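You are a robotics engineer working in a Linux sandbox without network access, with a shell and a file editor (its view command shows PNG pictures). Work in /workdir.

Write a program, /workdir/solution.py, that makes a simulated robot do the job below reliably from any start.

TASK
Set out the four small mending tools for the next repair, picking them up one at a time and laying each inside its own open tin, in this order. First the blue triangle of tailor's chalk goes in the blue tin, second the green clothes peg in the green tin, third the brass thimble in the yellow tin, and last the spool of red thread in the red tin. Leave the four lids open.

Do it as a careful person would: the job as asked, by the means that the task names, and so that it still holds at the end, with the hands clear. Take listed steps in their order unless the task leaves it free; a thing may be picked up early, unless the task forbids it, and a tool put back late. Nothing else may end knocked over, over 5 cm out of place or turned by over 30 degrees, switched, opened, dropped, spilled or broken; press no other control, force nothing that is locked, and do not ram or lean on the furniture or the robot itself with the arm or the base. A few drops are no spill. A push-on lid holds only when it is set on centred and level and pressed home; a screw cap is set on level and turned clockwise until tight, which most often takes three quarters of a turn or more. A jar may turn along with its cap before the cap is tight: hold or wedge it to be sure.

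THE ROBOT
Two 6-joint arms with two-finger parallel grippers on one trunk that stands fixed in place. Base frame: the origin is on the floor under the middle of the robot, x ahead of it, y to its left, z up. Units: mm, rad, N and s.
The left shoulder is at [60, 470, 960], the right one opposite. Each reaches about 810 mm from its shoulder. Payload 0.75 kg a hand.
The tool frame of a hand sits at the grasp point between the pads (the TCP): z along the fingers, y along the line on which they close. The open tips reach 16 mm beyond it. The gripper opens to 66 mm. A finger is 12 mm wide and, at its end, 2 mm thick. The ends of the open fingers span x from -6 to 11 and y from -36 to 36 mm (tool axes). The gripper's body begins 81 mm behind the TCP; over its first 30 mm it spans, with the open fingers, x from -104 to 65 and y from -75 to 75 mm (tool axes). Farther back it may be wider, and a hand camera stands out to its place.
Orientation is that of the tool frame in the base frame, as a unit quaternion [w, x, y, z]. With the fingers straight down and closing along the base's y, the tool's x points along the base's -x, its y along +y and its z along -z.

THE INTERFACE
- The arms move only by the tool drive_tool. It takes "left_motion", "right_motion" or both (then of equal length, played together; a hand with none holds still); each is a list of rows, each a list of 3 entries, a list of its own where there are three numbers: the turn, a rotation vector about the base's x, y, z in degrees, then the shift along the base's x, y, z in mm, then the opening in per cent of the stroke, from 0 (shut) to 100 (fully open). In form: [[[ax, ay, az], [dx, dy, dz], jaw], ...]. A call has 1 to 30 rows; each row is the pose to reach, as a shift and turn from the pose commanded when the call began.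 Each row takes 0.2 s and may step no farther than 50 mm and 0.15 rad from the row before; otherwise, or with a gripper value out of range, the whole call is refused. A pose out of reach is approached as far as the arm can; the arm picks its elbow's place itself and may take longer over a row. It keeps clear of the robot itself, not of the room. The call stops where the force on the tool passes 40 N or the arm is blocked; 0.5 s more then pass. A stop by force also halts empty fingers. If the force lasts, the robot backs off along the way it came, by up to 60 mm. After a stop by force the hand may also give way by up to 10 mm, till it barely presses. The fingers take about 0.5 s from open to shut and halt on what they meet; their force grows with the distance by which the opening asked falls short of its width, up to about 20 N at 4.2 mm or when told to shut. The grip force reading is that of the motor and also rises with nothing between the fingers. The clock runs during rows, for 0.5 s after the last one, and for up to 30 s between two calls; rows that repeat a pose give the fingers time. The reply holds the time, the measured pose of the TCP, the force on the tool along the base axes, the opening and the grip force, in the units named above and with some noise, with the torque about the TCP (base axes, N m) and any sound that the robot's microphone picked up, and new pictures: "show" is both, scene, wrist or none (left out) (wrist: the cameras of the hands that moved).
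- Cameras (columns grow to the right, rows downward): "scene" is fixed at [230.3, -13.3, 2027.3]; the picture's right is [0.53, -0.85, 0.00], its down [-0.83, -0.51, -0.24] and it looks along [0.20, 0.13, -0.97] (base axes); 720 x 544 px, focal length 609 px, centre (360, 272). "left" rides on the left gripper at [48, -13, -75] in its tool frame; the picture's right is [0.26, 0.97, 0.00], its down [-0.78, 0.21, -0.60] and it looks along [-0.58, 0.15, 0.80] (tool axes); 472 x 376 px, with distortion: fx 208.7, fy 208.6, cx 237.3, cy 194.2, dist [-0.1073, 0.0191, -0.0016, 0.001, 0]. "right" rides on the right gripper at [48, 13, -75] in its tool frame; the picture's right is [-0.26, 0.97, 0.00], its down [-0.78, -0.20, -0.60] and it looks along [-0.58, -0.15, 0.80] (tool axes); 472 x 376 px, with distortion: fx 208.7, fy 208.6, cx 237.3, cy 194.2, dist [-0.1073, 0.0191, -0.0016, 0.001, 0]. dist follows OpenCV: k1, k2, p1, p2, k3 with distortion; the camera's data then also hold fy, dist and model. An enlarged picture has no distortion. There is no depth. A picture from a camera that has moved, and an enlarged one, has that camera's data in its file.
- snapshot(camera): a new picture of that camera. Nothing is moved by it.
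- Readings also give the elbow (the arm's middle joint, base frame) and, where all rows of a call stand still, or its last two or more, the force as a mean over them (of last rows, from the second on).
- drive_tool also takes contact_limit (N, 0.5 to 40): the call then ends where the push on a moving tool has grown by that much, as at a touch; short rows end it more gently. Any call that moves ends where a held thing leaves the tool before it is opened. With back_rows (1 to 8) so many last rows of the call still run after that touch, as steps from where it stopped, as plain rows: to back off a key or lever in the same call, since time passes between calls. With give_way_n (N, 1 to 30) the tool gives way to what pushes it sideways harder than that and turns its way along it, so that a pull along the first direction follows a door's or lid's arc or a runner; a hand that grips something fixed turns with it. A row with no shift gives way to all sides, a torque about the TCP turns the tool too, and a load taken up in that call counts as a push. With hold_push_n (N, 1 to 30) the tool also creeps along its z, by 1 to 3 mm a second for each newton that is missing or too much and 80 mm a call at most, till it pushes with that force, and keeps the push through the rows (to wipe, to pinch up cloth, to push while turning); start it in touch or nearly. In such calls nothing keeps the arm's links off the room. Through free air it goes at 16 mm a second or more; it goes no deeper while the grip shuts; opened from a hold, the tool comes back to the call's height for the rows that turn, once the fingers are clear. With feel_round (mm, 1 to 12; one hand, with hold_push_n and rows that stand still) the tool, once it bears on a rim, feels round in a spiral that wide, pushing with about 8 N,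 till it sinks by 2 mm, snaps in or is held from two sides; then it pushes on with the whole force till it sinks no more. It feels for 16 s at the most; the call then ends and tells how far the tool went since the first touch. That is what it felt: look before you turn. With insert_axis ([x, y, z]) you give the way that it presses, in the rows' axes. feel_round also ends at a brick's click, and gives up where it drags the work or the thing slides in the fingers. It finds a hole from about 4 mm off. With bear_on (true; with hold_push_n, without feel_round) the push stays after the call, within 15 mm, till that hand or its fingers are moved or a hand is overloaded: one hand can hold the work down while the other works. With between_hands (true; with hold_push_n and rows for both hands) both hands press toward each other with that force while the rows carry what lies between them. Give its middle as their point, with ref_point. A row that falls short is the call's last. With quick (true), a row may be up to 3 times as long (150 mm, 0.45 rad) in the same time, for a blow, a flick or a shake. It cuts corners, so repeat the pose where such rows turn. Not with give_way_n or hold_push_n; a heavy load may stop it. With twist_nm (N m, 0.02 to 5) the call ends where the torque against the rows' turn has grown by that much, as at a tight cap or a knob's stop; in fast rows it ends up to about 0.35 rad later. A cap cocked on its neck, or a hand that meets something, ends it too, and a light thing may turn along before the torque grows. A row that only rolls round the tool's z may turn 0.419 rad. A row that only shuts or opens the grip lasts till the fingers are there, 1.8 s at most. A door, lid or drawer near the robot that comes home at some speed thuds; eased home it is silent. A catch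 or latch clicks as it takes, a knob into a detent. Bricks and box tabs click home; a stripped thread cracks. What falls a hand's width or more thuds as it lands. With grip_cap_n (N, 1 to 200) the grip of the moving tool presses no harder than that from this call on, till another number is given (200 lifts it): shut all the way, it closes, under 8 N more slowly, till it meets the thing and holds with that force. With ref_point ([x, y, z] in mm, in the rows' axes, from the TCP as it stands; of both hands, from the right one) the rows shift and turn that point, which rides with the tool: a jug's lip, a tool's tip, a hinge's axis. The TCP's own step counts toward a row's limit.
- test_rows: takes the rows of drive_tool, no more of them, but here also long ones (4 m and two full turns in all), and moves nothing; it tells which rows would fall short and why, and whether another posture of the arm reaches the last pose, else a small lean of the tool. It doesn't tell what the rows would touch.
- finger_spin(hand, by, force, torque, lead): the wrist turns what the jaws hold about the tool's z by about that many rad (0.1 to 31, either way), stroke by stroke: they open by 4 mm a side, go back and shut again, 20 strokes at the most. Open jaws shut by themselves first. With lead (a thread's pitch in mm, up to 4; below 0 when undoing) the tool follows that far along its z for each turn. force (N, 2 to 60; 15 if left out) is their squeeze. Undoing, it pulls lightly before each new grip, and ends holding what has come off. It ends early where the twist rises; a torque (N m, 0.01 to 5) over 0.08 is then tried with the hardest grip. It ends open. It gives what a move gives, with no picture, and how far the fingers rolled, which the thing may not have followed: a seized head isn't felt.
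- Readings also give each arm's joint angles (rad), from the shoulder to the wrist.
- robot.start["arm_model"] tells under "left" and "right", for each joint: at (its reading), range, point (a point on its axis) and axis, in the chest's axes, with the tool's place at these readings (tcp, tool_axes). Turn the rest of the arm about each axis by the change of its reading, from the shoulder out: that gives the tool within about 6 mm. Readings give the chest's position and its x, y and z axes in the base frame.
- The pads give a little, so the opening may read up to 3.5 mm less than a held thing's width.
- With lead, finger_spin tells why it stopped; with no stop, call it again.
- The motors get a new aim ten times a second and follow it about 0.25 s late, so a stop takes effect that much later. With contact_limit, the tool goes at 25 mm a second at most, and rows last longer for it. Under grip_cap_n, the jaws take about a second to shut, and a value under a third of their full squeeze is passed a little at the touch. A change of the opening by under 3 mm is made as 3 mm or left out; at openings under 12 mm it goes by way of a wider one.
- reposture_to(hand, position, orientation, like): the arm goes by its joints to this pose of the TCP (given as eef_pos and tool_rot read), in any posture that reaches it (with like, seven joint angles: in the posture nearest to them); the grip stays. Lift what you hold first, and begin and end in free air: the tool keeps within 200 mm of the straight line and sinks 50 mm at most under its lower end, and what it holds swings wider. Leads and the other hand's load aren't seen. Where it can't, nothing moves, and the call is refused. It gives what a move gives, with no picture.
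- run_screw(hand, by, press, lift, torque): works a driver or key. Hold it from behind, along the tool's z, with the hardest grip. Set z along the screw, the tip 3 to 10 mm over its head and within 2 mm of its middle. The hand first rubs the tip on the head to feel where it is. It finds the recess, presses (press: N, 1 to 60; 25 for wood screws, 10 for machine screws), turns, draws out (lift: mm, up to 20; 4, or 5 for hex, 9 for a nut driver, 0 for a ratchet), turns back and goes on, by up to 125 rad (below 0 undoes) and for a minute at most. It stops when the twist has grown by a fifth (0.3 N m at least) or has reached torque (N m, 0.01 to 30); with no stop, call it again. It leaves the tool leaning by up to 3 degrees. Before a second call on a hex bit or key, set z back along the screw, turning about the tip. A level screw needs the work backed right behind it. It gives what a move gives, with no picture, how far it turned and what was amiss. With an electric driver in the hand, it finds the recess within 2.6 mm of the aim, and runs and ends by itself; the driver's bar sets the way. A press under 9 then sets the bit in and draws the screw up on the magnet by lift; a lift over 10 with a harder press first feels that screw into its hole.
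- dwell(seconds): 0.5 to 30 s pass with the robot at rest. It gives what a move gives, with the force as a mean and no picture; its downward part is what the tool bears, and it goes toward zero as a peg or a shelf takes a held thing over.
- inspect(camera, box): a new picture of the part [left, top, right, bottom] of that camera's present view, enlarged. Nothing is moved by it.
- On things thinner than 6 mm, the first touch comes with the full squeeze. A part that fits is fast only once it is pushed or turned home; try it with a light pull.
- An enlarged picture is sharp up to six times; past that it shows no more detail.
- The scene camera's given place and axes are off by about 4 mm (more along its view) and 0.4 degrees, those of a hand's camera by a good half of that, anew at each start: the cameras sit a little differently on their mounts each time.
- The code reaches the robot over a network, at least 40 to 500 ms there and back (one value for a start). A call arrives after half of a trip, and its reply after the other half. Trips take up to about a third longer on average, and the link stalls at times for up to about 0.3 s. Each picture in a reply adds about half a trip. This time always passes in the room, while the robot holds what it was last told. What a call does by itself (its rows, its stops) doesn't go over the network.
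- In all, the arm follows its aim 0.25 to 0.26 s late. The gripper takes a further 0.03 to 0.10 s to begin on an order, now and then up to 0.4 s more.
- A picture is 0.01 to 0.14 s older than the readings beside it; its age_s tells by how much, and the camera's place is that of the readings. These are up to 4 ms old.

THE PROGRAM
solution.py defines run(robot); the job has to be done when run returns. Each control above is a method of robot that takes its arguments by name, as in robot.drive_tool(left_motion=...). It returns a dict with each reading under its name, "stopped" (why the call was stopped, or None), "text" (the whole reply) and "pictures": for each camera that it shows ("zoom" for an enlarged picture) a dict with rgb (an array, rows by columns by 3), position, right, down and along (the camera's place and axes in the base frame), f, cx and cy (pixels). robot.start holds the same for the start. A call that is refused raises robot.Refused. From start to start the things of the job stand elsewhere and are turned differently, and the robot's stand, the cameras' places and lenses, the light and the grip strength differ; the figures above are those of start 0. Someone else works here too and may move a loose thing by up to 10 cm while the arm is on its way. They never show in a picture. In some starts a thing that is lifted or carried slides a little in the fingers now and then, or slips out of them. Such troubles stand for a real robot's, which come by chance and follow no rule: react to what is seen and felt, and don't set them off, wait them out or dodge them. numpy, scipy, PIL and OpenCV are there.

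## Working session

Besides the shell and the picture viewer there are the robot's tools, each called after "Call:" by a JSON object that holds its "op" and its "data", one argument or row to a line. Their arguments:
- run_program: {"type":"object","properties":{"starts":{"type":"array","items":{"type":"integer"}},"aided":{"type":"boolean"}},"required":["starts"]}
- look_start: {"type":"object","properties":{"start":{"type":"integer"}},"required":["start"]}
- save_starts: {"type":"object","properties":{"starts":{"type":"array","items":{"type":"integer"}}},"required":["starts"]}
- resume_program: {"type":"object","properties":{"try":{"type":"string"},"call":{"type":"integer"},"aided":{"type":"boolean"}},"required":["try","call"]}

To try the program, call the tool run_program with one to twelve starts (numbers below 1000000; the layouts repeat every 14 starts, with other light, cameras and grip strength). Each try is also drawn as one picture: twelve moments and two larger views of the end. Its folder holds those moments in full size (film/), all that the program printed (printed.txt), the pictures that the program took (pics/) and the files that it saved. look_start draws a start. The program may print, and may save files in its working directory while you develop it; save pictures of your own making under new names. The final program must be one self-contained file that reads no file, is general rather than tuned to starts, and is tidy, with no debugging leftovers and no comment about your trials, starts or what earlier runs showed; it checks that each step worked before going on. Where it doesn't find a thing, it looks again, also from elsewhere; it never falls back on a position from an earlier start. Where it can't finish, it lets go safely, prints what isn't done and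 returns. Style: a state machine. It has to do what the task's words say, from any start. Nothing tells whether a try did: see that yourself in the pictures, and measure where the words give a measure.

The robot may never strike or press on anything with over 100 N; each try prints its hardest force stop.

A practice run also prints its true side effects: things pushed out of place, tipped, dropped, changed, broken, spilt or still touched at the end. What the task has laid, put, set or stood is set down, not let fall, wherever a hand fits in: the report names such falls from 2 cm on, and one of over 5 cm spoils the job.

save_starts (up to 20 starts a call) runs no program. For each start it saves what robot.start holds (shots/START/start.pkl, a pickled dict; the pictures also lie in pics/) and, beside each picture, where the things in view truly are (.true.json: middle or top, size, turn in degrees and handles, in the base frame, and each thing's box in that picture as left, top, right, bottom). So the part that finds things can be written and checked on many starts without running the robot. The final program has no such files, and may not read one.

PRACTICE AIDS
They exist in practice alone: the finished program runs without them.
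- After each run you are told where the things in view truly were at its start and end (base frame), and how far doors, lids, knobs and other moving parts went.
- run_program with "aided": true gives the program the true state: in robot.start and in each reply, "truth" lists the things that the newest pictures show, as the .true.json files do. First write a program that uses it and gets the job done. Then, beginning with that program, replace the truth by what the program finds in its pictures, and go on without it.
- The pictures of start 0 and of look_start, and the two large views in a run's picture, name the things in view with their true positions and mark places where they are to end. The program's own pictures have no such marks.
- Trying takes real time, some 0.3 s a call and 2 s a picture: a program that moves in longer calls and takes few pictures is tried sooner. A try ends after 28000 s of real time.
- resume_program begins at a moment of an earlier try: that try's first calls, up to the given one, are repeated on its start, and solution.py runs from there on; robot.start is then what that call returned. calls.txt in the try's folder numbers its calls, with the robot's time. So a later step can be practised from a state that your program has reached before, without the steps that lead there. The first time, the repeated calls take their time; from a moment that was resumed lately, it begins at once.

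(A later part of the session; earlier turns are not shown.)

```bash
cd /workdir && cat src/p1_shapes.py
```

```text
"""Lays four mending tools into their four open tins, one after the other.

The scene camera finds the tins and the tools. The hand cameras guide the last
centimetres, since the arms are not quite where they are read. Heights are
settled by touch. Units are mm and rad; poses are 4 x 4 matrices.
"""
from dataclasses import dataclass
from enum import Enum, auto
from functools import lru_cache

import cv2
import numpy as np
from scipy.ndimage import map_coordinates
from scipy.optimize import minimize
from scipy.spatial.transform import Rotation

DEG = np.pi / 180


# ---------------------------------------------------------------- geometry

def pose_of(position=(0, 0, 0), turn=(0, 0, 0)):
    """The pose, or poses, with this position and rotation vector."""
    turn = Rotation.from_rotvec(np.reshape(turn, (-1, 3))).as_matrix().reshape(np.shape(turn)[:-1] + (3, 3))
    position = np.asarray(position, float)
    pose = np.zeros(np.broadcast_shapes(position.shape[:-1], turn.shape[:-2]) + (4, 4))
    pose[..., :3, :3] = turn
    pose[..., :3, 3] = position
    pose[..., 3, 3] = 1
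    return pose


def carry(pose, points):
    """Points given in the frame of a pose (or of many), in the outer frame."""
    return np.asarray(points, float) @ np.swapaxes(pose[..., :3, :3], -1, -2) + pose[..., None, :3, 3]


def inverse(pose):
    return np.linalg.inv(pose)


def turn_between(start, end):
    return Rotation.from_matrix(end[:3, :3] @ start[:3, :3].T).as_rotvec()


def wrap(angle):
    return (angle + np.pi) % (2 * np.pi) - np.pi


def unit(vectors):
    return vectors / np.maximum(np.linalg.norm(vectors, axis=-1, keepdims=True), 1e-9)


def ring(radius, z, count=16):
    angle = np.arange(count) * 2 * np.pi / count
    return np.c_[radius * np.cos(angle), radius * np.sin(angle), np.full(count, z)]


def prism(outline, low, high):
    return np.array([(x, y, z) for x, y in outline for z in (low, high)], float)


def along(start, end, count):
    """Points spread evenly over a line, short of its ends."""
    share = (np.arange(count)[:, None] + 0.5) / count
    return np.asarray(start) * (1 - share) + np.asarray(end) * share


# -------------------------------------------------------------------- tins
# A tin's frame lies on the counter under its middle, with x toward the hinge.

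TIN_HALF = np.array([45.0, 65.0])
TIN_CORNER = 12.0
TIN_WALL = 2.5
TIN_FOOT = 5.0
TIN_FLOOR = 4.0
TIN_HEIGHT = 60.0
# The open lid's frame lies at the foot of its inner face, with z up the lid.
LID = pose_of((49.3, 0, 62.0), (0, 15 * DEG, 0))
LID_HALF_WIDTH = 66.0
LID_LENGTH = 91.0
LID_THICKNESS = 3.0
CLASP_LENGTH = 10.0


def tin_outline():
    """Points round the outside of a tin's wall, and its outward normals there."""
    points, normals = [], []
    straight = TIN_HALF - TIN_CORNER
    corners = [straight * signs for signs in ((1, 1), (-1, 1), (-1, -1), (1, -1))]
    for k, corner in enumerate(corners):
        for angle in (k + np.array([0.25, 0.5, 0.75])) * np.pi / 2:
            normals.append((np.cos(angle), np.sin(angle)))
            points.append(corner)
        following = corners[(k + 1) % 4]
        for point in along(corner, following, int(np.linalg.norm(following - corner) / 6)):
            normals.append((-np.sin(k * np.pi / 2), np.cos(k * np.pi / 2)))
            points.append(point)
    normals = np.pad(normals, ((0, 0), (0, 1)))
    return np.pad(points, ((0, 0), (0, 1))) + TIN_CORNER * normals, normals


def lid_outline():
    """Points round a lid's inner face, with the edge's direction and the outward one."""
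    corners = np.array([(0, -1, 0), (0, 1, 0), (0, 1, 1), (0, -1, 1)]) * (0, LID_HALF_WIDTH, LID_LENGTH)
    points, tangents = [], []
    for start, end in zip(corners, np.roll(corners, -1, axis=0)):
        count = int(np.linalg.norm(end - start) / 8)
        points.append(along(start, end, count))
        tangents.append(np.tile(unit(end - start), (count, 1)))
    tangents = np.vstack(tangents)
    normals = np.cross(tangents, (1, 0, 0))
    return carry(LID, np.vstack(points)), tangents @ LID[:3, :3].T, normals @ LID[:3, :3].T


WALL_POINTS, WALL_NORMALS = tin_outline()
LID_POINTS, LID_TANGENTS, LID_NORMALS = lid_outline()
TIN_BODY = prism(WALL_POINTS[:, :2], 0, TIN_HEIGHT)
TIN_LID = carry(LID, prism([(x, y) for x in (0, LID_THICKNESS) for y in (-LID_HALF_WIDTH, LID_HALF_WIDTH)],
                           0, LID_LENGTH))


def beyond_wall(points):
    """How far points in a tin's frame lie outside its wall, seen from above."""
    x = np.abs(points[..., 0]) - (TIN_HALF[0] - TIN_CORNER)
    y = np.abs(points[..., 1]) - (TIN_HALF[1] - TIN_CORNER)
    return outside(x, y) - TIN_CORNER


def outside(first, second):
    """The signed distance from a corner, given those from its two faces."""
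    return np.hypot(np.maximum(first, 0), np.maximum(second, 0)) + np.minimum(np.maximum(first, second), 0)


@dataclass(eq=False)
class Tin:
    colour: str
    pose: np.ndarray

    def holds(self, point):
        return beyond_wall(carry(inverse(self.pose), [point]))[0] < 0


# ------------------------------------------------------------------- tools

@dataclass(frozen=True, eq=False)
class Shape:
    """One way in which a tool can rest, with its frame on the ground under it."""
    points: np.ndarray      # corners of its convex hull
    headings: tuple         # directions across which the jaws may close; none if it is round
    period: float           # the turn after which it looks the same; 0 if it is round
    width: float            # between the jaws
    span: float             # what the open jaws have to pass
    grip_height: float      # of the fingertips; 0 where they go down to the ground
    grip_range: tuple       # where along its x the jaws may take it
    steady_tilt: float      # the tilt from which it settles back when let go

    @property
    def height(self):
        return self.points[:, 2].max()


def on_its_side(points, tilt=0.0):
    """The hull of a round tool that lies along x."""
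    lying = carry(pose_of(turn=(0, np.pi / 2 + tilt, 0)), points)
    return lying - ((lying[:, 0].min() + lying[:, 0].max()) / 2, 0, lying[:, 2].min())


@dataclass(frozen=True, eq=False)
class Tool:
    name: str
    look: str
    tin: str
    shapes: tuple


THIMBLE = np.vstack([ring(9.5, 0), ring(9.5, 2), ring(7.2, 16), ring(4, 21)])
SPOOL = np.vstack([ring(14, 0), ring(14, 45)])
ACROSS = (np.pi / 2, -np.pi / 2)
TOOLS = (
    Tool("tailor's chalk", "blue", "blue", (
        Shape(prism([(0, 26), (22.5, -13), (-22.5, -13)], 0, 7),
              tuple(np.pi / 2 + np.arange(6) * np.pi / 3), 2 * np.pi / 3, 39, 39, 0, (0, 0), 15 * DEG),)),
    Tool("clothes peg", "green", "green", (
        Shape(prism([(-36, 8.7), (-36, -8.7), (36, -5.3), (36, 5.3)], 0, 10),
              ACROSS, 2 * np.pi, 13, 17, 0, (2, 12), 15 * DEG),)),
    Tool("thimble", "brass", "yellow", (
        Shape(THIMBLE, (), 0, 18, 19, 0, (0, 0), 15 * DEG),
        Shape(on_its_side(THIMBLE, 9 * DEG), ACROSS, 2 * np.pi, 17, 19, 0, (-2, -2), 30 * DEG))),
    Tool("thread spool", "spool", "red", (
        Shape(SPOOL, (), 0, 24, 28, 20, (0, 0), 6 * DEG),
        Shape(on_its_side(SPOOL), ACROSS, np.pi, 24, 28, 0, (0, 0), 20 * DEG))),
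)


@dataclass
class Sighting:
    """A tool as it was last seen."""
    tool: Tool
    shape: Shape
    pose: np.ndarray
    match: float = 0.0

    @property
    def position(self):
        return self.pose[:3, 3]

    @property
    def yaw(self):
        return np.arctan2(self.pose[1, 0], self.pose[0, 0])


# -------------------------------------------------------------------- hand
# All in the tool frame. The grip point lies between the fingertips.

STROKE = 66.0
GRIP_POINT = np.array([3.0, 0.0, 16.5])
# Cuts through a finger: z, least and greatest x, inner and outer y beyond half the opening.
FINGER_CUTS = np.array([
    (16.5, -1.5, 8.5, 0.3, 3.0), (0, -7.5, 12, 2, 10), (-20, -15, 16.5, 4, 19), (-35, -22, 20, 5.5, 25),
    (-42, -24, 27, 6, 27), (-50, -27, 29, 7, 28), (-58, -23, 24, 8, 28), (-72, -20, 21, 8, 28)])


def finger_points(opening, levels=FINGER_CUTS[:, 0]):
    """The corners of both fingers at these levels, as 2 x n x 3."""
    cuts = FINGER_CUTS[::-1]
    back, front, inner, outer = (np.interp(levels, cuts[:, 0], cuts[:, k]) for k in range(1, 5))
    finger = np.vstack([np.c_[x, y + opening / 2, levels] for x in (back, front) for y in (inner, outer)])
    return np.array([finger, finger * (1, -1, 1)])


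def finger_bodies(opening):
    """Both fingers as a list of convex pieces."""
    levels = FINGER_CUTS[:, 0]
    return [piece for pair in zip(levels, levels[1:]) for piece in finger_points(opening, np.array(pair))]


def finger_edges(opening):
    """Points on the fingers' outline as the hand camera sees it, and its direction there."""
    lines = (((15.1, 16, -15), (8.3, 3.8, 16.5), 10), ((8.3, 0.3, 16.5), (-1.4, 0.3, 16.5), 4),
             ((-1.4, 0.3, 16.5), (-15.9, 4.35, -25), 10))
    points = np.vstack([along(*line) for line in lines]) + (0, opening / 2, 0)
    tangents = np.vstack([np.tile(unit(np.subtract(end, start)), (count, 1)) for start, end, count in lines])
    return np.vstack([points, points * (1, -1, 1)]), np.vstack([tangents, tangents * (1, -1, 1)])
```

```bash
cd /workdir && cat src/p2_vision.py
```

```text
# ------------------------------------------------------------------ seeing

class View:
    """A picture, made that of a pinhole camera and freed of its colour cast."""

    def __init__(self, picture):
        rgb = np.asarray(picture["rgb"], np.float32)
        height, width = rgb.shape[:2]
        self.focal = float(picture["f"])
        self.centre = np.array([picture["cx"], picture["cy"]], float)
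        self.clear = np.ones((height, width), np.uint8)
        if picture.get("dist") is not None:
            lens = np.array([[self.focal, 0, self.centre[0]],
                             [0, picture.get("fy", self.focal), self.centre[1]], [0, 0, 1]])
            border = np.array([width, height]) // 12
            self.centre += border
            plain = np.array([[self.focal, 0, self.centre[0]], [0, self.focal, self.centre[1]], [0, 0, 1]])
            maps = cv2.initUndistortRectifyMap(lens, np.asarray(picture["dist"], float), None, plain,
                                               (width + 2 * int(border[0]), height + 2 * int(border[1])),
                                               cv2.CV_32FC1)
            rgb = cv2.remap(rgb, *maps, cv2.INTER_LINEAR, borderMode=cv2.BORDER_REPLICATE)
            self.clear = cv2.remap(self.clear, *maps, cv2.INTER_NEAREST)
        self.rgb = rgb / self.cast(rgb)
        self.pose = np.eye(4)
        axes = np.array([picture["right"], picture["down"], picture["along"]], float).T
        self.pose[:3, :3] = Rotation.from_matrix(axes).as_matrix()
        self.pose[:3, 3] = picture["position"]

    @staticmethod
    def cast(rgb):
        """The tint of what is nearly grey."""
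        pixels = rgb[::4, ::4].reshape(-1, 3)
        top = pixels.max(axis=1)
        grey = pixels[(top - pixels.min(axis=1) < 0.4 * top) & (top > 20) & (top < 220)]
        if len(grey) < 0.1 * len(pixels):
            return np.ones(3, np.float32)
        return np.median(grey / grey.mean(axis=1, keepdims=True), axis=0)

    @property
    def eye(self):
        return self.pose[:3, 3]

    def local(self, points):
        return (points - self.eye) @ self.pose[:3, :3]

    def project(self, points):
        local = self.local(np.asarray(points, float))
        return self.focal * local[..., :2] / np.maximum(local[..., 2:], 1.0) + self.centre

    def on_level(self, pixels, z):
        """Where the rays through these pixels meet a level plane."""
        slopes = (np.asarray(pixels, float) - self.centre) / self.focal
        rays = np.concatenate([slopes, np.ones_like(slopes[..., :1])], axis=-1) @ self.pose[:3, :3].T
        return self.eye + rays * (z - self.eye[2]) / np.minimum(rays[..., 2:], -1e-3)

    def scale(self, point):
        """Pixels to the mm at a point."""
        return self.focal / max(self.local(np.asarray(point, float))[2], 1.0)

    def normals(self, points, tangents):
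        direction = unit(self.project(points + tangents) - self.project(points))
        return direction[:, ::-1] * (-1, 1)

    def outline(self, points):
        """The outline of a convex body, as far as it lies before the camera."""
        depth = self.local(points)[:, 2] - 10
        before, behind = depth > 0, depth <= 0
        if not before.any():
            return None
        if behind.any():
            share = (depth[before, None] / (depth[before, None] - depth[behind]))[..., None]
            cut = points[before, None] * (1 - share) + points[behind] * share
            points = np.vstack([points[before], cut.reshape(-1, 3)])
        return cv2.convexHull(self.project(points).astype(np.float32))[:, 0]

    def cover(self, bodies, margin=0):
        """The pixels that these convex bodies cover, and a margin round them."""
        mask = np.zeros_like(self.clear)
        for body in bodies:
            outline = self.outline(body)
            if outline is not None:
                cv2.fillConvexPoly(mask, np.round(outline).astype(np.int32), 1)
        return grown(mask, margin)

    def hide(self, bodies, margin):
        self.clear = self.clear & (1 - self.cover(bodies, margin))

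    def chroma(self, colour):
        red, green, blue = cv2.split(self.rgb)
        if colour == "yellow":
            return np.minimum(red, green) - blue - 0.5 * np.abs(red - green)
        if colour == "green":
            return green - np.maximum(red, blue)
        if colour == "blue":
            return blue - np.maximum(red, green)
        return red - np.maximum(green, blue) - np.abs(green - blue)


def grown(mask, margin):
    size = 2 * int(round(margin)) + 1
    return cv2.dilate(mask, cv2.getStructuringElement(cv2.MORPH_ELLIPSE, (size, size)))


def sample(image, pixels, order=1):
    return map_coordinates(image, [pixels[..., 1], pixels[..., 0]], order=order, mode="constant")


def blobs(mask, least_area):
    """The connected parts of a mask as arrays of pixels, the largest first."""
    count, labels, stats, _ = cv2.connectedComponentsWithStats(mask.astype(np.uint8))
    for label in sorted(range(1, count), key=lambda k: -stats[k, cv2.CC_STAT_AREA]):
        if stats[label, cv2.CC_STAT_AREA] >= least_area:
            left, top, width, height = stats[label, :4]
            yield np.argwhere(labels[top:top + height, left:left + width] == label)[:, ::-1] + (left, top)


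def blocks(pose, low, high, eye, points):
    """Whether a box stands between the eye and each point."""
    start = carry(inverse(pose), [eye])
    way = carry(inverse(pose), points) - start
    way[np.abs(way) < 1e-6] = 1e-6
    first, second = (np.asarray(low) - start) / way, (np.asarray(high) - start) / way
    enter = np.minimum(first, second).max(axis=1)
    return (enter < np.maximum(first, second).min(axis=1)) & (enter > 0) & (enter < 0.97)


def tin_edges(view, tin, tins):
    """Points on a tin's visible edges, with the picture's directions toward their duller side."""
    eye = carry(inverse(tin.pose), [view.eye])[0]
    facing = ((eye - WALL_POINTS) * WALL_NORMALS).sum(axis=1) > 0
    wall, normal, rim = WALL_POINTS[facing], WALL_NORMALS[facing], (0, 0, TIN_HEIGHT)
    behind = (((eye - LID_POINTS) * LID_NORMALS).sum(axis=1) > 0) == ((eye - LID[:3, 3]) @ LID[:3, 0] < 0)
    points = np.vstack([WALL_POINTS[~facing] + rim, wall + rim - TIN_WALL * normal, wall + (0, 0, TIN_FOOT),
                        LID_POINTS + np.outer(behind, LID_THICKNESS * LID[:3, 0])])
    outward = np.vstack([WALL_NORMALS[~facing], -normal, normal])
    tangents = np.vstack([np.cross(outward, (0, 0, 1)), LID_TANGENTS]) @ tin.pose[:3, :3].T
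    outward = np.vstack([outward, LID_NORMALS]) @ tin.pose[:3, :3].T
    points = carry(tin.pose, points)
    visible = (view.local(points)[:, 2] > 20) & (sample(view.clear, view.project(points), 0) > 0)
    for other in tins:
        visible &= ~blocks(other.pose @ LID, (0, -LID_HALF_WIDTH, 0),
                           (LID_THICKNESS, LID_HALF_WIDTH, LID_LENGTH), view.eye, points)
        if other is not tin:
            visible &= ~blocks(other.pose, (*-TIN_HALF, 0), (*TIN_HALF, TIN_HEIGHT), view.eye, points)
    points, tangents, outward = points[visible], tangents[visible], outward[visible]
    normals = view.normals(points, tangents)
    side = ((view.project(points + outward) - view.project(points)) * normals).sum(axis=1)
    return points, normals * np.sign(side)[:, None]


@dataclass
class Alignment:
    shift: np.ndarray       # three shifts and three turns about the pivot
    covariance: np.ndarray
    found: dict             # by colour: the share of the edge points that were found
    count: dict             # by colour: the edge points in view


def align_tins(view, tins, pivot, covariance, reach, others=()):
    """The rigid shift of the tins that lays their edges on those of the picture."""
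    edges = [tin_edges(view, tin, [*tins, *others]) for tin in tins]
    points, normals = (np.vstack([edge[k] for edge in edges]) for k in (0, 1))
    owner = np.concatenate([np.full(len(edge[0]), k) for k, edge in enumerate(edges)])
    count = {tin.colour: len(edge[0]) for tin, edge in zip(tins, edges)}
    if len(points) < 25:
        return Alignment(np.zeros(6), covariance, dict.fromkeys(count, 0.0), count)
    images = [np.maximum(view.chroma(tin.colour), 0) for tin in tins]
    images = [image / max(np.percentile(image, 99.7), 30) for image in images]

    def profile(pixels, blur):
        values = np.zeros(pixels.shape[:-1])
        for k, image in enumerate(images):
            if count[tins[k].colour]:
                values[owner == k] = sample(cv2.GaussianBlur(image, (0, 0), blur), pixels[owner == k])
        return values

    def pixels_at(shift):
        return view.project(carry(pose_of(pivot + shift[:3], shift[3:]), points - pivot))

    def slopes_at(shift):
        steps = np.diag([0.1] * 3 + [0.001] * 3)
        return np.stack([(pixels_at(shift + step) - pixels_at(shift)) / step.sum() for step in steps], axis=-1)

    # First the best of many guesses on a blurred picture, then edge by edge.
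    shift, spread, stiffness = np.zeros(6), covariance * 1.5, np.linalg.inv(covariance)
    random = np.random.default_rng(0)
    base, slopes = pixels_at(shift), slopes_at(shift)
    for blur in np.array([0.5, 0.35, 0.25, 0.18]) * reach:
        guesses = np.vstack([shift, random.multivariate_normal(shift, spread, 500)])
        pixels = base[:, None] + np.swapaxes(slopes @ guesses.T, 1, 2)
        step = profile(pixels[:, :, None] + normals[:, None, None] * np.array([[-blur], [blur]]), blur / 2)
        score = (np.tanh(3 * (step[..., 0] - step[..., 1])) * sample(view.clear, pixels, 0)).mean(axis=0)
        best = guesses[np.argsort(0.002 * ((guesses @ stiffness) * guesses).sum(axis=1) - score)[:25]]
        shift, spread = best[:8].mean(axis=0), 1.5 * np.cov(best.T) + 0.003 * covariance
    for width in (0.6 * reach, 0.4 * reach, 0.25 * reach, 3, 2, 2):
        offsets = np.arange(-2 * width - 1, 2 * width + 1.1, 0.25)
        pixels = pixels_at(shift)[:, None] + offsets[:, None] * normals[:, None]
        values = profile(pixels, 0.8)
        falls, offsets = (values[:, :-8] - values[:, 8:]) * sample(view.clear, pixels[:, 4:-4], 0), offsets[4:-4]
        peaks = (falls >= np.roll(falls, 1, axis=1)) & (falls > np.roll(falls, -1, axis=1))
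        peaks[:, [0, -1]] = False
        best = (falls * peaks * np.exp(-0.5 * (offsets / width) ** 2)).argmax(axis=1)
        strength = np.clip((falls * peaks)[np.arange(len(best)), best] / 0.15, 0, 1)
        slopes, gaps, start = (slopes_at(shift) * normals[..., None]).sum(axis=1), offsets[best], shift
        for _ in range(5):
            misses = gaps - slopes @ (shift - start)
            weights = 0.15 * strength / (1 + (misses / (0.5 * width)) ** 2)
            information = stiffness + slopes.T @ (slopes * weights[:, None])
            shift = shift + np.linalg.solve(information, slopes.T @ (weights * misses) - stiffness @ shift)
    hit = (np.abs(misses) < 1.5) & (strength > 0.3)
    found = {tin.colour: hit[owner == k].sum() / max(count[tin.colour], 1) for k, tin in enumerate(tins)}
    return Alignment(shift, np.linalg.inv(information), found, count)


def refit_tin(view, tin, others=(), height_doubt=0.01):
    """The tin where a fixed camera shows it, and how well it fits there."""
    for doubt in (1.0, 0.4):
        spread = np.array([8 * doubt, 8 * doubt, height_doubt, 1e-5, 1e-5, 6 * DEG * doubt])
        fit = align_tins(view, [tin], tin.pose[:3, 3], np.diag(spread ** 2),
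                         max(10 * doubt * view.scale(tin.pose[:3, 3]), 4), others)
        pose = pose_of(turn=(0, 0, fit.shift[5])) @ tin.pose
        pose[:3, 3] = tin.pose[:3, 3] + fit.shift[:3]
        tin = Tin(tin.colour, pose)
    return tin, fit.found[tin.colour]


def find_tin(view, colour, level, height_doubt=0.01):
    """Searches a picture for a tin that stands near this level; gives it and how well it fits."""
    chroma = cv2.GaussianBlur(view.chroma(colour), (0, 0), 1)
    mask = (chroma > 0.15 * view.rgb.max(axis=2) + 6).astype(np.uint8)
    mask = cv2.morphologyEx(mask, cv2.MORPH_CLOSE, np.ones((5, 5), np.uint8))
    guesses = []
    for pixels in list(blobs(mask, 800))[:5]:
        blob = np.zeros_like(mask)
        blob[pixels[:, 1], pixels[:, 0]] = 1
        cv2.drawContours(blob, cv2.findContours(blob, cv2.RETR_EXTERNAL, cv2.CHAIN_APPROX_SIMPLE)[0], -1, 1, -1)
        middle = np.argwhere(blob)[:, ::-1].mean(axis=0)
        for yaw in np.arange(-180, 180, 15) * DEG:
            pose = pose_of(view.on_level(middle, level + TIN_HEIGHT) - (0, 0, TIN_HEIGHT), (0, 0, yaw))
            for _ in range(3):
                cover = view.cover([carry(pose, TIN_BODY), carry(pose, TIN_LID)])
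                moments = cv2.moments(cover)
                area = max(moments["m00"], 1)
                drawn = np.array([moments["m10"], moments["m01"]]) / area
                pose[:3, 3] += np.subtract(*view.on_level([middle, drawn], level + TIN_HEIGHT))
            guesses.append((np.count_nonzero(cover & blob) / np.count_nonzero(cover | blob), pose))
    guesses.sort(key=lambda guess: -guess[0])
    fits = [refit_tin(view, Tin(colour, pose), (), height_doubt) for _, pose in guesses[:4]]
    return max(fits, key=lambda fit: fit[1], default=(None, 0.0))
```

```bash
cd /workdir && cat src/p3_tools.py
```

```text
def evidence_of(view, tool):
    """For each pixel, from -1 to 1, how much it looks like the tool rather than the counter."""
    rgb = cv2.GaussianBlur(view.rgb, (0, 0), 0.7)
    red, green, blue = cv2.split(rgb)
    bright = rgb.max(axis=2) + 25
    if tool.look == "blue":
        likeness = (blue - np.maximum(red, green)) / bright / 0.2
    elif tool.look == "green":
        likeness = (green - np.maximum(red, blue)) / bright / 0.13
    elif tool.look == "brass":
        likeness = (np.minimum(red, 1.3 * green) - blue) / bright / 0.3
    else:
        counter = np.median(bright[view.clear > 0]) - 25 if view.clear.any() else 50
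        likeness = np.maximum((red - np.maximum(green, blue)) / bright / 0.18,
                              rgb.min(axis=2) / min(70 + 1.1 * counter, 200))
    return np.clip(3 * (likeness - 1), -1, 1)


class Silhouettes:
    """Scores the outlines of convex bodies against the evidence round a place in a picture."""

    def __init__(self, view, evidence, place, radius=75):
        self.view = view
        scale = view.scale(place)
        self.step = max(1, int(scale / 1.5))
        self.scale = scale / self.step
        middle, size = view.project(place), np.array(evidence.shape[::-1])
        self.corner = np.clip(middle - radius * scale, 0, size - 2).astype(int)
        end = np.clip(middle + radius * scale, self.corner + 2, size).astype(int)
        window = np.s_[self.corner[1]:end[1]:self.step, self.corner[0]:end[0]:self.step]
        self.known = np.ascontiguousarray(view.clear[window])
        gap = 2 * int(round(5 * self.scale)) + 1
        evidence = np.where(self.known, evidence[window], -1).astype(np.float32)
        evidence = cv2.morphologyEx(evidence, cv2.MORPH_CLOSE,
                                    cv2.getStructuringElement(cv2.MORPH_ELLIPSE, (gap, gap)))
        self.evidence = evidence * self.known
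        self.sums = np.pad(np.pad(self.evidence, 1).cumsum(axis=1), ((0, 0), (0, 1)), mode="edge")

    def outline(self, points):
        pixels = (self.view.project(points) - self.corner) / self.step
        return cv2.convexHull(pixels.astype(np.float32))[:, 0]

    def score(self, points):
        """The evidence inside the outline in square mm, summed along the outline."""
        outline = self.outline(points)
        outline = np.vstack([outline, outline[:1]])
        length = np.r_[0, np.linalg.norm(np.diff(outline, axis=0), axis=1).cumsum()]
        stations = np.linspace(0, length[-1], 161)
        x, y = (np.interp(stations, length, outline[:, k]) for k in (0, 1))
        sums = map_coordinates(self.sums, [(y[1:] + y[:-1]) / 2 + 1, (x[1:] + x[:-1]) / 2 + 0.5],
                               order=1, mode="nearest")
        return sums @ np.diff(y) / self.scale ** 2

    def match(self, points):
        """How well outline and evidence overlap, from 0 to 1; 0 if the body is mostly hidden."""
        outline = self.outline(points)
        inside = np.zeros_like(self.known)
        cv2.fillConvexPoly(inside, np.round(outline * 16).astype(np.int32), 1, shift=4)
        found = (self.evidence > 0) & (grown(inside, 6 * self.scale) > 0)
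        inside = (inside & self.known) > 0
        if inside.sum() < 0.3 * max(cv2.contourArea(outline), 1):
            return 0.0
        return (found & inside).sum() / (found | inside).sum()

    def best(self, body_at, start, steps, stiffness=0.0):
        """The numbers near start for which body_at gives the best outline, and its score."""
        start = np.asarray(start, float)
        fit = minimize(lambda numbers: stiffness * ((numbers - start) ** 2).sum() - self.score(body_at(numbers)),
                       start, method="Nelder-Mead",
                       options=dict(initial_simplex=np.vstack([start, start + np.diag(steps)]),
                                    xatol=0.1, fatol=0.5))
        return fit.x, -fit.fun


def fit_tool(view, evidence, tool, pixel, level):
    """The resting tool that best explains the blob at this pixel."""
    silhouettes = Silhouettes(view, evidence, view.on_level(pixel, level + 10))
    fits = []
    for shape in tool.shapes:
        def resting(numbers):
            return pose_of((numbers[0], numbers[1], level), (0, 0, numbers[2] * 2 * DEG))

        def body_at(numbers):
            return carry(resting(numbers), shape.points)

        place = view.on_level(pixel, level + shape.height / 2)
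        starts = [(*place[:2], yaw / 2 / DEG) for yaw in np.arange(0, shape.period + 1e-6, 15 * DEG)]
        starts.sort(key=lambda numbers: -silhouettes.score(body_at(numbers)))
        for start in starts[:4]:
            numbers, score = silhouettes.best(body_at, start, (4, 4, 4))
            if not shape.period:
                numbers[2] = 0
                score *= 1.1 if score > 0 else 1
            fits.append((score, shape, resting(numbers)))
    _, shape, pose = max(fits, key=lambda fit: fit[0])
    return Sighting(tool, shape, pose, silhouettes.match(carry(pose, shape.points)))


def spot_tool(view, evidence, tool, level, near, within):
    """What looks like the tool within a distance of a place, the likeliest first."""
    scale = view.scale((near[0], near[1], level))
    gap = 2 * int(round(2.5 * scale)) + 1
    mask = cv2.morphologyEx(((evidence > 0) & (view.clear > 0)).astype(np.uint8), cv2.MORPH_CLOSE,
                            np.ones((gap, gap), np.uint8))
    candidates = []
    for pixels in blobs(mask, 8):
        place = view.on_level(pixels.mean(axis=0), level + 10)
        area = cv2.contourArea(view.outline(tool.shapes[0].points + place - (0, 0, 10)))
        distance = np.linalg.norm(place[:2] - near[:2])
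        if distance < within and 0.2 * area < len(pixels) < 3 * area:
            candidates.append((distance, pixels.mean(axis=0)))
    candidates.sort(key=lambda candidate: candidate[0])
    sightings = [fit_tool(view, evidence, tool, pixel, level) for _, pixel in candidates[:6]]
    return sorted(sightings, key=lambda seen: np.linalg.norm(seen.position[:2] - near[:2]) / 1500 - seen.match)


def fit_held(view, evidence, shape, hand, held):
    """The pose in the tool frame of a held tool that may have slid or swung, and how well it fits."""
    silhouettes = Silhouettes(view, evidence, (hand @ held)[:3, 3])
    pads = GRIP_POINT - (0, 0, 4)

    def slid(numbers):
        return pose_of(pads + (numbers[0], 0, numbers[1]), (0, numbers[2] * 2 * DEG, 0)) @ pose_of(-pads) @ held

    def body_at(numbers):
        return carry(hand @ slid(numbers), shape.points)

    numbers, _ = silhouettes.best(body_at, (0, 0, 0), (3, 3, 3), stiffness=0.4)
    return slid(numbers), silhouettes.match(body_at(numbers))


def tin_bodies(tins):
    return [carry(tin.pose, body) for tin in tins for body in (TIN_BODY, TIN_LID)]
```

```bash
cd /workdir && cat src/p4_plan.py
```

```text
# ---------------------------------------------------------------- planning
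# A stance is six numbers: the place of the grip point, the yaw of the hand, and
# its lean as a rotation vector about x and y.

FINGERS_DOWN = pose_of(turn=(0, np.pi, 0)) @ pose_of(-GRIP_POINT)
RELEASE_GAP = 9.0       # by which the jaws open to let go
APPROACH_GAP = 22.0     # by which they are wider than what they come down round
CARRY_GAP = 16.0        # between a carried tool and the tins' rims


def hand_pose(stance):
    """The pose of the tool frame at a stance, or at many."""
    stance = np.asarray(stance, float)
    zero = np.zeros(stance.shape[:-1])
    return (pose_of(stance[..., :3], np.stack([stance[..., 4], stance[..., 5], zero], axis=-1))
            @ pose_of(turn=np.stack([zero, zero, stance[..., 3]], axis=-1)) @ FINGERS_DOWN)


def stance_of(pose):
    pose = pose @ inverse(FINGERS_DOWN)
    up = pose[:3, 2]
    lean = unit(np.cross((0, 0, 1), up)) * np.arccos(np.clip(up[2], -1, 1))
    upright = pose_of(turn=-lean) @ pose
    return np.r_[pose[:3, 3], np.arctan2(upright[1, 0], upright[0, 0]), lean[:2]]


def raised(stance, height):
    return stance + np.array([0, 0, height, 0, 0, 0])


def body_spheres(camera_y):
    """The gripper behind its fingers as spheres (x, y, z, radius): rail, camera, bracket, wrist."""
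    rail = [(x, y, -76, 4) for x in (-16, 16) for y in np.linspace(-71, 71, 11)]
    rail += [(x, y, -93, 4) for x in (-16, 16) for y in (-71, 71)] + [(x, 0, -93, 5) for x in (-30, 30)]
    bracket = [(x, y, z, 6) for y in (-18, 0, 18) for x, z in ((-102, -101), (-110, -115), (-84, -110), (-75, -131))]
    wrist = [(0, 0, z, 36) for z in (-125, -160, -200)]
    return np.array(rail + bracket + wrist + [(54, camera_y * 1.15, -81, 13), (34, camera_y / 2, -86, 6)], float)


class Limb:
    """What an arm can reach, and by how much its hand is off from where it is read."""

    def __init__(self, start, side):
        model = start["arm_model"][side]
        points = np.array(model["point"], float) + start["chest position"]
        self.shoulder, elbow, wrist = points[1], points[3], points[5]
        self.upper = np.linalg.norm(elbow - self.shoulder)
        self.fore = np.linalg.norm(wrist - elbow)
        self.hand = np.linalg.norm(np.subtract(model["tcp"], model["point"][5]))
        self.twist_limit = np.abs(model["range"][6]).min()
        self.outward = np.sign(self.shoulder[1])
        self.spheres = body_spheres(-13 * self.outward)
        self.error = np.zeros(6)

    def corrected(self, pose, sign=1):
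        """The true pose for one that is read; with sign -1 the other way round."""
        grip = carry(pose, [GRIP_POINT])[..., 0, :]
        return pose_of(grip + sign * self.error[:3], sign * self.error[3:]) @ pose_of(-grip) @ pose

    def posture(self, pose):
        """For a pose as it is read: the wrist's distance and bearing, its bend and its twist."""
        finger, jaw = pose[..., :3, 2], pose[..., :3, 1]
        wrist = pose[..., :3, 3] - self.hand * finger - self.shoulder
        distance = np.linalg.norm(wrist, axis=-1)
        bearing = np.arctan2(wrist[..., 1], wrist[..., 0])
        cosine = (distance ** 2 + self.fore ** 2 - self.upper ** 2) / (2 * distance * self.fore)
        rise = np.arcsin(wrist[..., 2] / distance) - np.arccos(np.clip(cosine, -1, 1))
        forearm = np.stack([np.cos(rise) * np.cos(bearing), np.cos(rise) * np.sin(bearing), np.sin(rise)], -1)
        hinge = np.cross(forearm, finger)
        twist = np.arctan2(-(np.cross(hinge, jaw) * finger).sum(-1), (hinge * jaw).sum(-1))
        return distance, bearing, np.arccos(np.clip((forearm * finger).sum(-1), -1, 1)), twist

    def unwound(self, stance):
        """The stance with the yaw that the wrist has to take to it, so that ways keep off its stop."""
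        _, bearing, _, twist = self.posture(self.corrected(hand_pose(stance), -1))
        stance = np.array(stance, float)
        stance[3] = bearing + twist + wrap(stance[3] - bearing - twist)
        return stance

    def strain(self, pose):
        """A cost that grows as a true pose nears the arm's limits."""
        distance, _, bend, twist = self.posture(self.corrected(pose, -1))
        bend_limit = np.where(np.abs(twist) > 2, 1.75, 2.05)
        return (over(distance, self.upper + self.fore - 26, 4) + over(np.abs(twist), self.twist_limit - 0.3, 0.05)
                + over(bend, bend_limit, 0.04))


def over(value, limit, scale):
    return (np.maximum(value - limit, 0) / scale) ** 2


class Room:
    """What the hand has to keep clear of. Its fingers may enter the tin named as open."""

    def __init__(self, level, tins, things=(), opened=None):
        self.level, self.opened = level, opened
        self.boxes = [(tin.pose @ LID, (0, -LID_HALF_WIDTH, -10), (25, LID_HALF_WIDTH, LID_LENGTH + CLASP_LENGTH / 2))
                      for tin in tins]
        self.boxes += [(tin.pose, (*-TIN_HALF, -100), (*TIN_HALF, TIN_HEIGHT)) for tin in tins if tin is not opened]
        self.boxes += [(thing.pose, thing.shape.points.min(axis=0) - (0, 0, 100), thing.shape.points.max(axis=0))
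                       for thing in things]

    def distances(self, points, entering):
        """Of points in the base frame from the nearest obstacle; the first so many may enter."""
        flat = points.reshape(-1, 3).astype(np.float32)
        low, high = flat.min(axis=0) - 40, flat.max(axis=0) + 40
        nearest = np.full(len(flat), 80, np.float32)
        for pose, first, last in self.boxes:
            middle, half = np.add(first, last) / 2, np.subtract(last, first) / 2
            centre, extent = carry(pose, [middle])[0], np.abs(pose[:3, :3]) @ half
            if (centre + extent > low).all() and (centre - extent < high).all():
                x, y, z = (np.abs(pose[:3, :3].T.astype(np.float32) @ (flat - centre.astype(np.float32)).T)
                           - half.astype(np.float32)[:, None])
                nearest = np.minimum(nearest, outside(outside(x, y), z))
        nearest = nearest.reshape(points.shape[:-1])
        height = points[..., 2] - self.level
        nearest[..., entering:] = np.minimum(nearest[..., entering:], height[..., entering:] - 10)
        if self.opened is not None:
            wall = beyond_wall((points - self.opened.pose[:3, 3]) @ self.opened.pose[:3, :3])
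            wall[..., :entering] = -wall[..., :entering] - TIN_WALL
            nearest = np.minimum(nearest, outside(wall, height - TIN_HEIGHT))
        return nearest

    def gaps(self, limb, pose, opening, load=None):
        """The least gaps of the two fingers, of the rest of the gripper and of its load (tool frame)."""
        fingers = finger_hull(round(opening))
        parts = [carry(pose, fingers[0]), carry(pose, fingers[1])]
        if load is not None:
            parts.append(carry(pose, load))
        parts.append(carry(pose, limb.spheres[:, :3]))
        starts = np.cumsum([0] + [part.shape[-2] for part in parts[:-1]])
        distances = self.distances(np.concatenate(parts, axis=-2), starts[-1])
        distances[..., starts[-1]:] -= limb.spheres[:, 3]
        return np.minimum.reduceat(distances, starts, axis=-1)

    def cost(self, limb, pose, opening, load=None):
        gaps = self.gaps(limb, pose, opening, load)
        return 50 * np.exp(np.minimum(-gaps / 4, 12)).sum(axis=-1) + limb.strain(pose)


@lru_cache(maxsize=None)
def finger_hull(opening):
    """Points on the outer edges of both fingers, with the inner corners of their thick part."""
    levels = np.r_[16.5, 8, 0, np.arange(-8, -60, -6), -66]
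    points = finger_points(opening, levels).reshape(2, 4, len(levels), 3)
    return np.concatenate([points[:, 1], points[:, 3], points[:, 0, 5:11:2], points[:, 2, 5:11:2]], axis=1)


def optimise(cost, start, spread, rounds=30, count=90):
    """The numbers near start with the least cost, by sampling, and that cost."""
    random = np.random.default_rng(0)
    start, spread = np.asarray(start, float), np.asarray(spread, float)
    best = mean = np.zeros(len(start))
    covariance = np.eye(len(start))
    for _ in range(rounds):
        guesses = np.vstack([best, random.multivariate_normal(mean, covariance, count)])
        costs = cost(start + guesses * spread)
        elite = guesses[np.argsort(costs)[:count // 6]]
        covariance = 0.6 * covariance + 0.4 * (elite - mean).T @ (elite - mean) / len(elite)
        best, mean = elite[0], elite.mean(axis=0)
    return start + best * spread, costs.min()


def grasp_stance(seen, grasp, opening):
    """The stance, or stances, for a grasp: heading of the jaws, pitch, roll and offset along the tool."""
    heading, pitch, roll, offset = np.moveaxis(np.asarray(grasp, float), -1, 0)
    across = np.stack([np.cos(heading), np.sin(heading)], axis=-1)
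    reach = across @ seen.shape.points[:, :2].T
    middle = across * (reach.max(axis=-1) + reach.min(axis=-1))[..., None] / 2
    height = np.maximum(seen.shape.grip_height, 5 * np.abs(np.sin(pitch)) + (opening / 2 + 3) * np.abs(np.sin(roll)))
    place = np.stack([middle[..., 0] + offset, middle[..., 1], height], axis=-1)
    jaw = heading + seen.yaw
    angles = np.stack([jaw - np.pi / 2, pitch * np.cos(jaw) - roll * np.sin(jaw),
                       pitch * np.sin(jaw) + roll * np.cos(jaw)], axis=-1)
    return np.concatenate([place @ seen.pose[:3, :3].T + seen.position, angles], axis=-1)


def lowest(pose, opening, load):
    """The height of what is lowest, be it the load or a fingertip."""
    tips = carry(pose, finger_points(opening, FINGER_CUTS[:1, 0]).reshape(-1, 3))[..., 2].min(axis=-1)
    return tips if load is None else np.minimum(tips, carry(pose, load)[..., 2].min(axis=-1))


def set_down_stance(tin, shape, held, numbers):
    """The stance for x, y, drop, yaw and lean, where a load with no drop just meets the tin's floor."""
    stance = np.array(numbers, float)
    drop = np.maximum(stance[..., 2], 0)
    stance[..., 2] = 0
    stance[..., 2] = (tin.pose[2, 3] + TIN_FLOOR + drop
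                      - lowest(hand_pose(stance), shape.width, carry(held, shape.points)))
    return stance


def set_down_cost(limb, room, shape, held, numbers):
    """How poor a way to set down this is; held is the tool's pose in the tool frame."""
    tin, load = room.opened, carry(held, shape.points)
    stance = set_down_stance(tin, shape, held, numbers)
    pose, opening = hand_pose(stance), shape.span + RELEASE_GAP
    resting = pose @ held
    fall = carry(resting, [shape.points.mean(axis=0)])[..., 0, 2] - shape.points[:, 2].mean() - room.level - TIN_FLOOR
    tilt = np.arccos(np.clip(resting[..., 2, 2], -1, 1))
    return (room.cost(limb, pose, opening, load) + 0.3 * limb.strain(hand_pose(raised(stance, 25)))
            + fall + over(fall, 12, 2) + over(tilt, 0, 10 * DEG) + over(tilt, shape.steady_tilt, 3 * DEG)
            + over(-numbers[..., 2], 0, 5))


def set_down_start(limb, tin):
    """A first guess for setting down, with the long bracket away from the lid, and its spread."""
    away = -tin.pose[:3, 0]
    yaw = np.arctan2(away[1], away[0]) + limb.outward * 8 * DEG
    return (np.r_[tin.pose[:2, 3], 0, yaw, np.cross((0, 0, 1), away)[:2] * 15 * DEG],
            np.array([8, 8, 5, 10 * DEG, 8 * DEG, 8 * DEG]))


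@dataclass
class Plan:
    grasp: np.ndarray
    opening: float
    set_down: np.ndarray
    cost: float

    def stance(self, seen):
        return grasp_stance(seen, self.grasp, self.opening)


def plan_grasp(limb, seen, round_tool, round_tin):
    """The grasp that is best both where the tool lies and for setting it down in its tin."""
    shape = seen.shape
    headings = shape.headings or tuple(np.arange(4) * np.pi / 2)
    start, spread = set_down_start(limb, round_tin.opened)
    freedom = [0 if shape.headings else 25 * DEG, 10 * DEG, 3 * DEG, np.ptp(shape.grip_range) / 2]

    def taking(grasps, opening):
        stance = grasp_stance(seen, grasps, opening)
        pitch, roll, offset = np.abs(grasps[:, 1]), np.abs(grasps[:, 2]), grasps[:, 3]
        upper_tip = (opening + shape.width) / 2 * np.sin(roll)
        return stance, (round_tool.cost(limb, hand_pose(stance), opening)
                        + limb.strain(hand_pose(raised(stance, shape.height + 15 - shape.grip_height)))
                        + over(pitch, 15 * DEG, 8 * DEG) + over(pitch, 33 * DEG, DEG)
                        + 12 * roll / DEG / shape.height + over(upper_tip, 0.35 * shape.height, 0.5)
                        + over(np.abs(offset - np.mean(shape.grip_range)), np.ptp(shape.grip_range) / 2, 0.5))

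    def both(numbers, opening):
        stance, cost = taking(numbers[:, :4], opening)
        held = inverse(hand_pose(stance)) @ seen.pose
        return cost + set_down_cost(limb, round_tin, shape, held, numbers[:, 4:])

    choices = []
    for heading in headings:
        for gap, toll in ((APPROACH_GAP, 0), (APPROACH_GAP / 2, 6)):
            opening = min(shape.span + gap, STROKE)
            grasp, cost = optimise(lambda grasps: taking(grasps, opening)[1] + over(-grasps[:, 1], -15 * DEG, 6 * DEG),
                                   [heading, 15 * DEG, 0, np.mean(shape.grip_range)], freedom, 10, 42)
            choices.append((cost + toll, toll, opening, grasp))
    plans = []
    for _, toll, opening, grasp in sorted(choices, key=lambda choice: choice[0])[:3]:
        numbers, cost = optimise(lambda numbers: both(numbers, opening), np.r_[grasp, start],
                                 np.r_[freedom, spread], 45)
        plans.append(Plan(numbers[:4], opening, numbers[4:], cost + toll))
    return min(plans, key=lambda plan: plan.cost)


def climb(limb, room, stance, opening, load, straight=0.0):
    """Stances that lead up from this one till all is above the rims; the first stretch is straight."""
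    stances = [stance, raised(stance, straight)] if straight else [stance]
    top = room.level + TIN_HEIGHT + CARRY_GAP
    scales = np.array([3, 3, 1, 4 * DEG, 2.5 * DEG, 2.5 * DEG])
    while (missing := top - lowest(hand_pose(stances[-1]), opening, load)) > 1:
        above = raised(stances[-1], missing / np.ceil(missing / 16))

        def cost(guesses):
            return room.cost(limb, hand_pose(guesses), opening, load) + (((guesses - above) / scales) ** 2).sum(-1) / 2

        stances.append(optimise(cost, above, scales * (1, 1, 0, 1, 1, 1), 14, 48)[0])
    return stances


def route(limb, room, start, goal, opening, load=None):
    """Stances that lead from one to another above the rims: straight, or by way of a third."""
    start, goal = limb.unwound(start), limb.unwound(goal)
    share = np.linspace(0, 1, 8)[1:, None]
    scales = np.array([25, 25, 15, 25 * DEG, 10 * DEG, 10 * DEG])
    middle = (start + goal) / 2

    def cost(vias):
        vias = vias[:, None]
        way = np.concatenate([start + share * (vias - start), goal + share[:-1] * (vias - goal)], axis=1)
        return (room.cost(limb, hand_pose(way), opening, load).max(axis=1)
                + (((vias[:, 0] - middle) / scales) ** 2).sum(axis=-1))

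    ends = room.cost(limb, hand_pose([start, goal]), opening, load).max()
    if cost(middle[None])[0] < ends + 2:
        return [goal]
    return [optimise(cost, middle, scales, 14, 42)[0], goal]
```

```bash
cd /workdir && cat src/p5_arm.py
```

```text
# -------------------------------------------------------------------- arms

FAST, SLOW = 32.0, 12.0     # mm a row
ROW_TURN = 0.13
ROWS_PER_CALL = 20
JOINT_PLAY = 28.0           # of a vertical command, what friction swallows at a reversal at most
HAND_DOUBT = np.array([8, 8, 8, 3 * DEG, 3 * DEG, 3 * DEG])
MOUNT_SHIFTS = np.mgrid[-6:7, -6:7, -6:7].reshape(3, -1).T.astype(float)


class Setback(Exception):
    """A step did not work out."""


class Arm:
    """Moves a hand by its readings, and learns from its camera where it truly is."""

    def __init__(self, robot, side):
        self.robot, self.side = robot, side
        self.limb = Limb(robot.start, side)
        self.note(robot.start)
        self.jaw = self.opening
        self.slack = JOINT_PLAY
        self.doubt = np.diag(HAND_DOUBT ** 2)
        self.last_look = self.read
        view = View(robot.start["pictures"][side])
        self.camera = inverse(self.read) @ view.pose
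        self.mount_votes = -0.002 * (MOUNT_SHIFTS ** 2).sum(axis=1)
        self.check_mount(view)

    def note(self, reply):
        w, x, y, z = reply[f"{self.side}_tool_rot"]
        self.read = pose_of(reply[f"{self.side}_eef_pos"], Rotation.from_quat((x, y, z, w)).as_rotvec())
        self.opening = reply[f"{self.side}_opening"]

    @property
    def pose(self):
        return self.limb.corrected(self.read)

    @property
    def stance(self):
        return self.limb.unwound(stance_of(self.pose))

    def play(self, poses, origin):
        """One call through these poses, as changes from an origin."""
        rows = [[np.degrees(turn_between(origin, pose)).tolist(), (pose - origin)[:3, 3].tolist(),
                 float(np.clip(100 * self.jaw / STROKE, 0, 100))] for pose in poses]
        height = self.read[2, 3]
        try:
            reply = self.robot.drive_tool(**{f"{self.side}_motion": rows})
        except self.robot.Refused as refusal:
            raise Setback(f"a move was refused: {refusal}") from refusal
        self.note(reply)
        self.slack += (poses[-1] - origin)[2, 3] - (self.read[2, 3] - height)
        if reply["stopped"]:
            self.slack = JOINT_PLAY
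            raise Setback(reply["stopped"])

    def set_jaws(self, opening):
        self.jaw = opening
        self.play([self.read] * 3, self.read)

    def drive(self, stances, pace=SLOW):
        """Commands the way from where the hand is through these stances."""
        way, steps = [self.stance] + [self.limb.unwound(stance) for stance in stances], []
        for first, last in zip(way, way[1:]):
            turn = abs(last[3] - first[3]) + np.linalg.norm((last - first)[4:])
            count = int(max(np.linalg.norm((last - first)[:3]) / pace, turn / ROW_TURN)) + 1
            steps.extend(np.linspace(first, last, count + 1)[1:])
        poses = np.concatenate([[self.read], self.limb.corrected(hand_pose(steps), -1)])
        for first in range(0, len(steps), ROWS_PER_CALL):
            self.play(poses[first + 1:first + 1 + ROWS_PER_CALL], poses[first])
        if len(steps) > 3:
            self.slack = min(max(self.slack, 0) + 8, JOINT_PLAY)

    def go(self, stances, pace=SLOW, tolerance=4.0):
        """Drives, then adds what is missing till the hand is at the last stance."""
        goal = self.limb.unwound(stances[-1])
        self.drive(stances, pace)
        for _ in range(5):
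            miss = goal - self.stance
            if max(np.linalg.norm(miss[:3]), np.abs(miss[3:]).max() / DEG * 1.5) < tolerance:
                return
            self.drive([goal])
        if np.linalg.norm((goal - self.stance)[:3]) > tolerance + 10:
            raise Setback("the hand falls short of its place")

    def centre(self, goal, tolerance):
        """Brings the grip point over a place, at the height and turn that the hand has."""
        for attempt in range(8):
            stance = self.stance
            miss = goal[:2] - stance[:2]
            if np.linalg.norm(miss) < tolerance:
                return
            stance[:2] += miss * (1.3 if attempt else 1)
            self.drive([stance])

    def sink(self, stances, step):
        """Goes down through stances in steps; tells whether it came to the last one unhindered."""
        way = np.array([self.stance] + [self.limb.unwound(stance) for stance in stances])
        way = way[np.r_[True, way[1:, 2] < way[0, 2]]][::-1]
        while (height := self.stance[2]) > way[0, 2] + 1:
            goal = np.array([np.interp(height - step, way[:, 2], column) for column in way.T])
            goal[2] = min(goal[2], height - 2)
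            self.drive([goal])
            progress = (height - self.stance[2]) / (height - goal[2])
            if progress > 0.6:
                self.slack = 0
            elif progress < 0.3 and self.slack < -2 or self.slack < -JOINT_PLAY / 2:
                return False
        return True

    def touch_down(self, stance):
        """Goes down till the hand rests on something near the height of a stance, and eases off."""
        if not self.sink([raised(stance, 6)], 8) or self.sink([stance, raised(stance, -14)], 2.5):
            raise Setback("nothing was felt at the expected height")
        self.drive([raised(self.stance, 0.5 - self.slack)])

    def rise(self, stances):
        """Goes up through stances, with the joints' play taken up on the way to the first."""
        self.go(stances[:1])
        if len(stances) > 1:
            self.go(stances[1:], tolerance=6)

    def check_mount(self, view):
        """Finds how the camera sits on the hand from the outline of the fingers."""
        brightness = np.log(cv2.GaussianBlur(view.rgb.mean(axis=2), (0, 0), 0.8) + 12)
        hand = view.pose @ inverse(self.camera)
        points, tangents = finger_edges(self.opening)
        across = 1.5 * view.normals(carry(hand, points), tangents @ hand[:3, :3].T)
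        pixels = view.project(carry(hand, points - MOUNT_SHIFTS[:, None]))
        steps = np.abs(sample(brightness, pixels + across) - sample(brightness, pixels - across))
        self.mount_votes = self.mount_votes + np.tanh(steps / 0.3).mean(axis=1)

    def aim(self, view):
        """Gives a view of this hand's camera the pose that is now thought true."""
        weights = np.exp((self.mount_votes - self.mount_votes.max()) / 0.03)
        view.pose = self.pose @ pose_of(weights @ MOUNT_SHIFTS / weights.sum()) @ self.camera

    def look(self, empty=True):
        view = View(self.robot.snapshot(camera=self.side)["pictures"][self.side])
        self.read = view.pose @ inverse(self.camera)
        if empty:
            self.check_mount(view)
        self.aim(view)
        view.hide([carry(self.pose, body) for body in finger_bodies(self.opening)], 2)
        travel = np.linalg.norm((self.read - self.last_look)[:3, 3])
        turn = np.linalg.norm(turn_between(self.last_look, self.read))
        drift = np.minimum(0.06 + travel / 400 + turn / 4, 0.8)
        self.doubt = self.doubt + np.diag((drift * HAND_DOUBT) ** 2)
        self.last_look = self.read
        return view

    def weigh(self, slopes, miss, noise):
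        """Corrects the hand's error by a miss that grows with it at these slopes."""
        spread = slopes @ self.doubt @ slopes.T + noise ** 2 * np.eye(len(miss))
        gain = self.doubt @ slopes.T @ np.linalg.inv(spread)
        self.limb.error = self.limb.error + gain @ miss
        self.doubt = self.doubt - gain @ slopes @ self.doubt

    def error_slopes(self, point):
        """How a point that rides with the hand moves with the hand's error."""
        return np.hstack([np.eye(3), np.cross(np.eye(3), point - self.stance[:3]).T])

    def learn_from_tins(self, view, tins):
        """Corrects the hand by the tins in view; gives the colours of those that fit."""
        for _ in range(2):
            fit = align_tins(view, tins, self.stance[:3], self.doubt, 20)
            fitting = [tin for tin in tins if fit.count[tin.colour] >= 20 and fit.found[tin.colour] > 0.45]
            if not fitting:
                return []
            if all(tin in fitting or fit.count[tin.colour] < 20 for tin in tins):
                break
            tins = fitting
        self.limb.error = self.limb.error - fit.shift
        self.doubt = fit.covariance
        self.aim(view)
        return [tin.colour for tin in fitting]

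    def learn_from_tool(self, view, seen, known):
        """Corrects the hand by a tool whose place is known; tells whether the two places agree."""
        middle = seen.position + (0, 0, seen.shape.height / 2)
        ray = middle - view.eye
        slopes = np.c_[np.eye(2), -ray[:2] / ray[2]] @ self.error_slopes(middle)
        miss = (known.position - seen.position)[:2]
        if miss @ np.linalg.solve(slopes @ self.doubt @ slopes.T + 9 * np.eye(2), miss) > 12:
            return False
        self.weigh(slopes, miss, 2.5)
        self.aim(view)
        return True

    def learn_from_touch(self, level):
        tips = carry(self.pose, finger_points(self.opening, FINGER_CUTS[:1, 0]).reshape(-1, 3))
        tip = tips[tips[:, 2].argmin()]
        self.doubt[2, 2] += 9
        self.weigh(self.error_slopes(tip)[2:], np.array([level - tip[2]]), 0.3)
```

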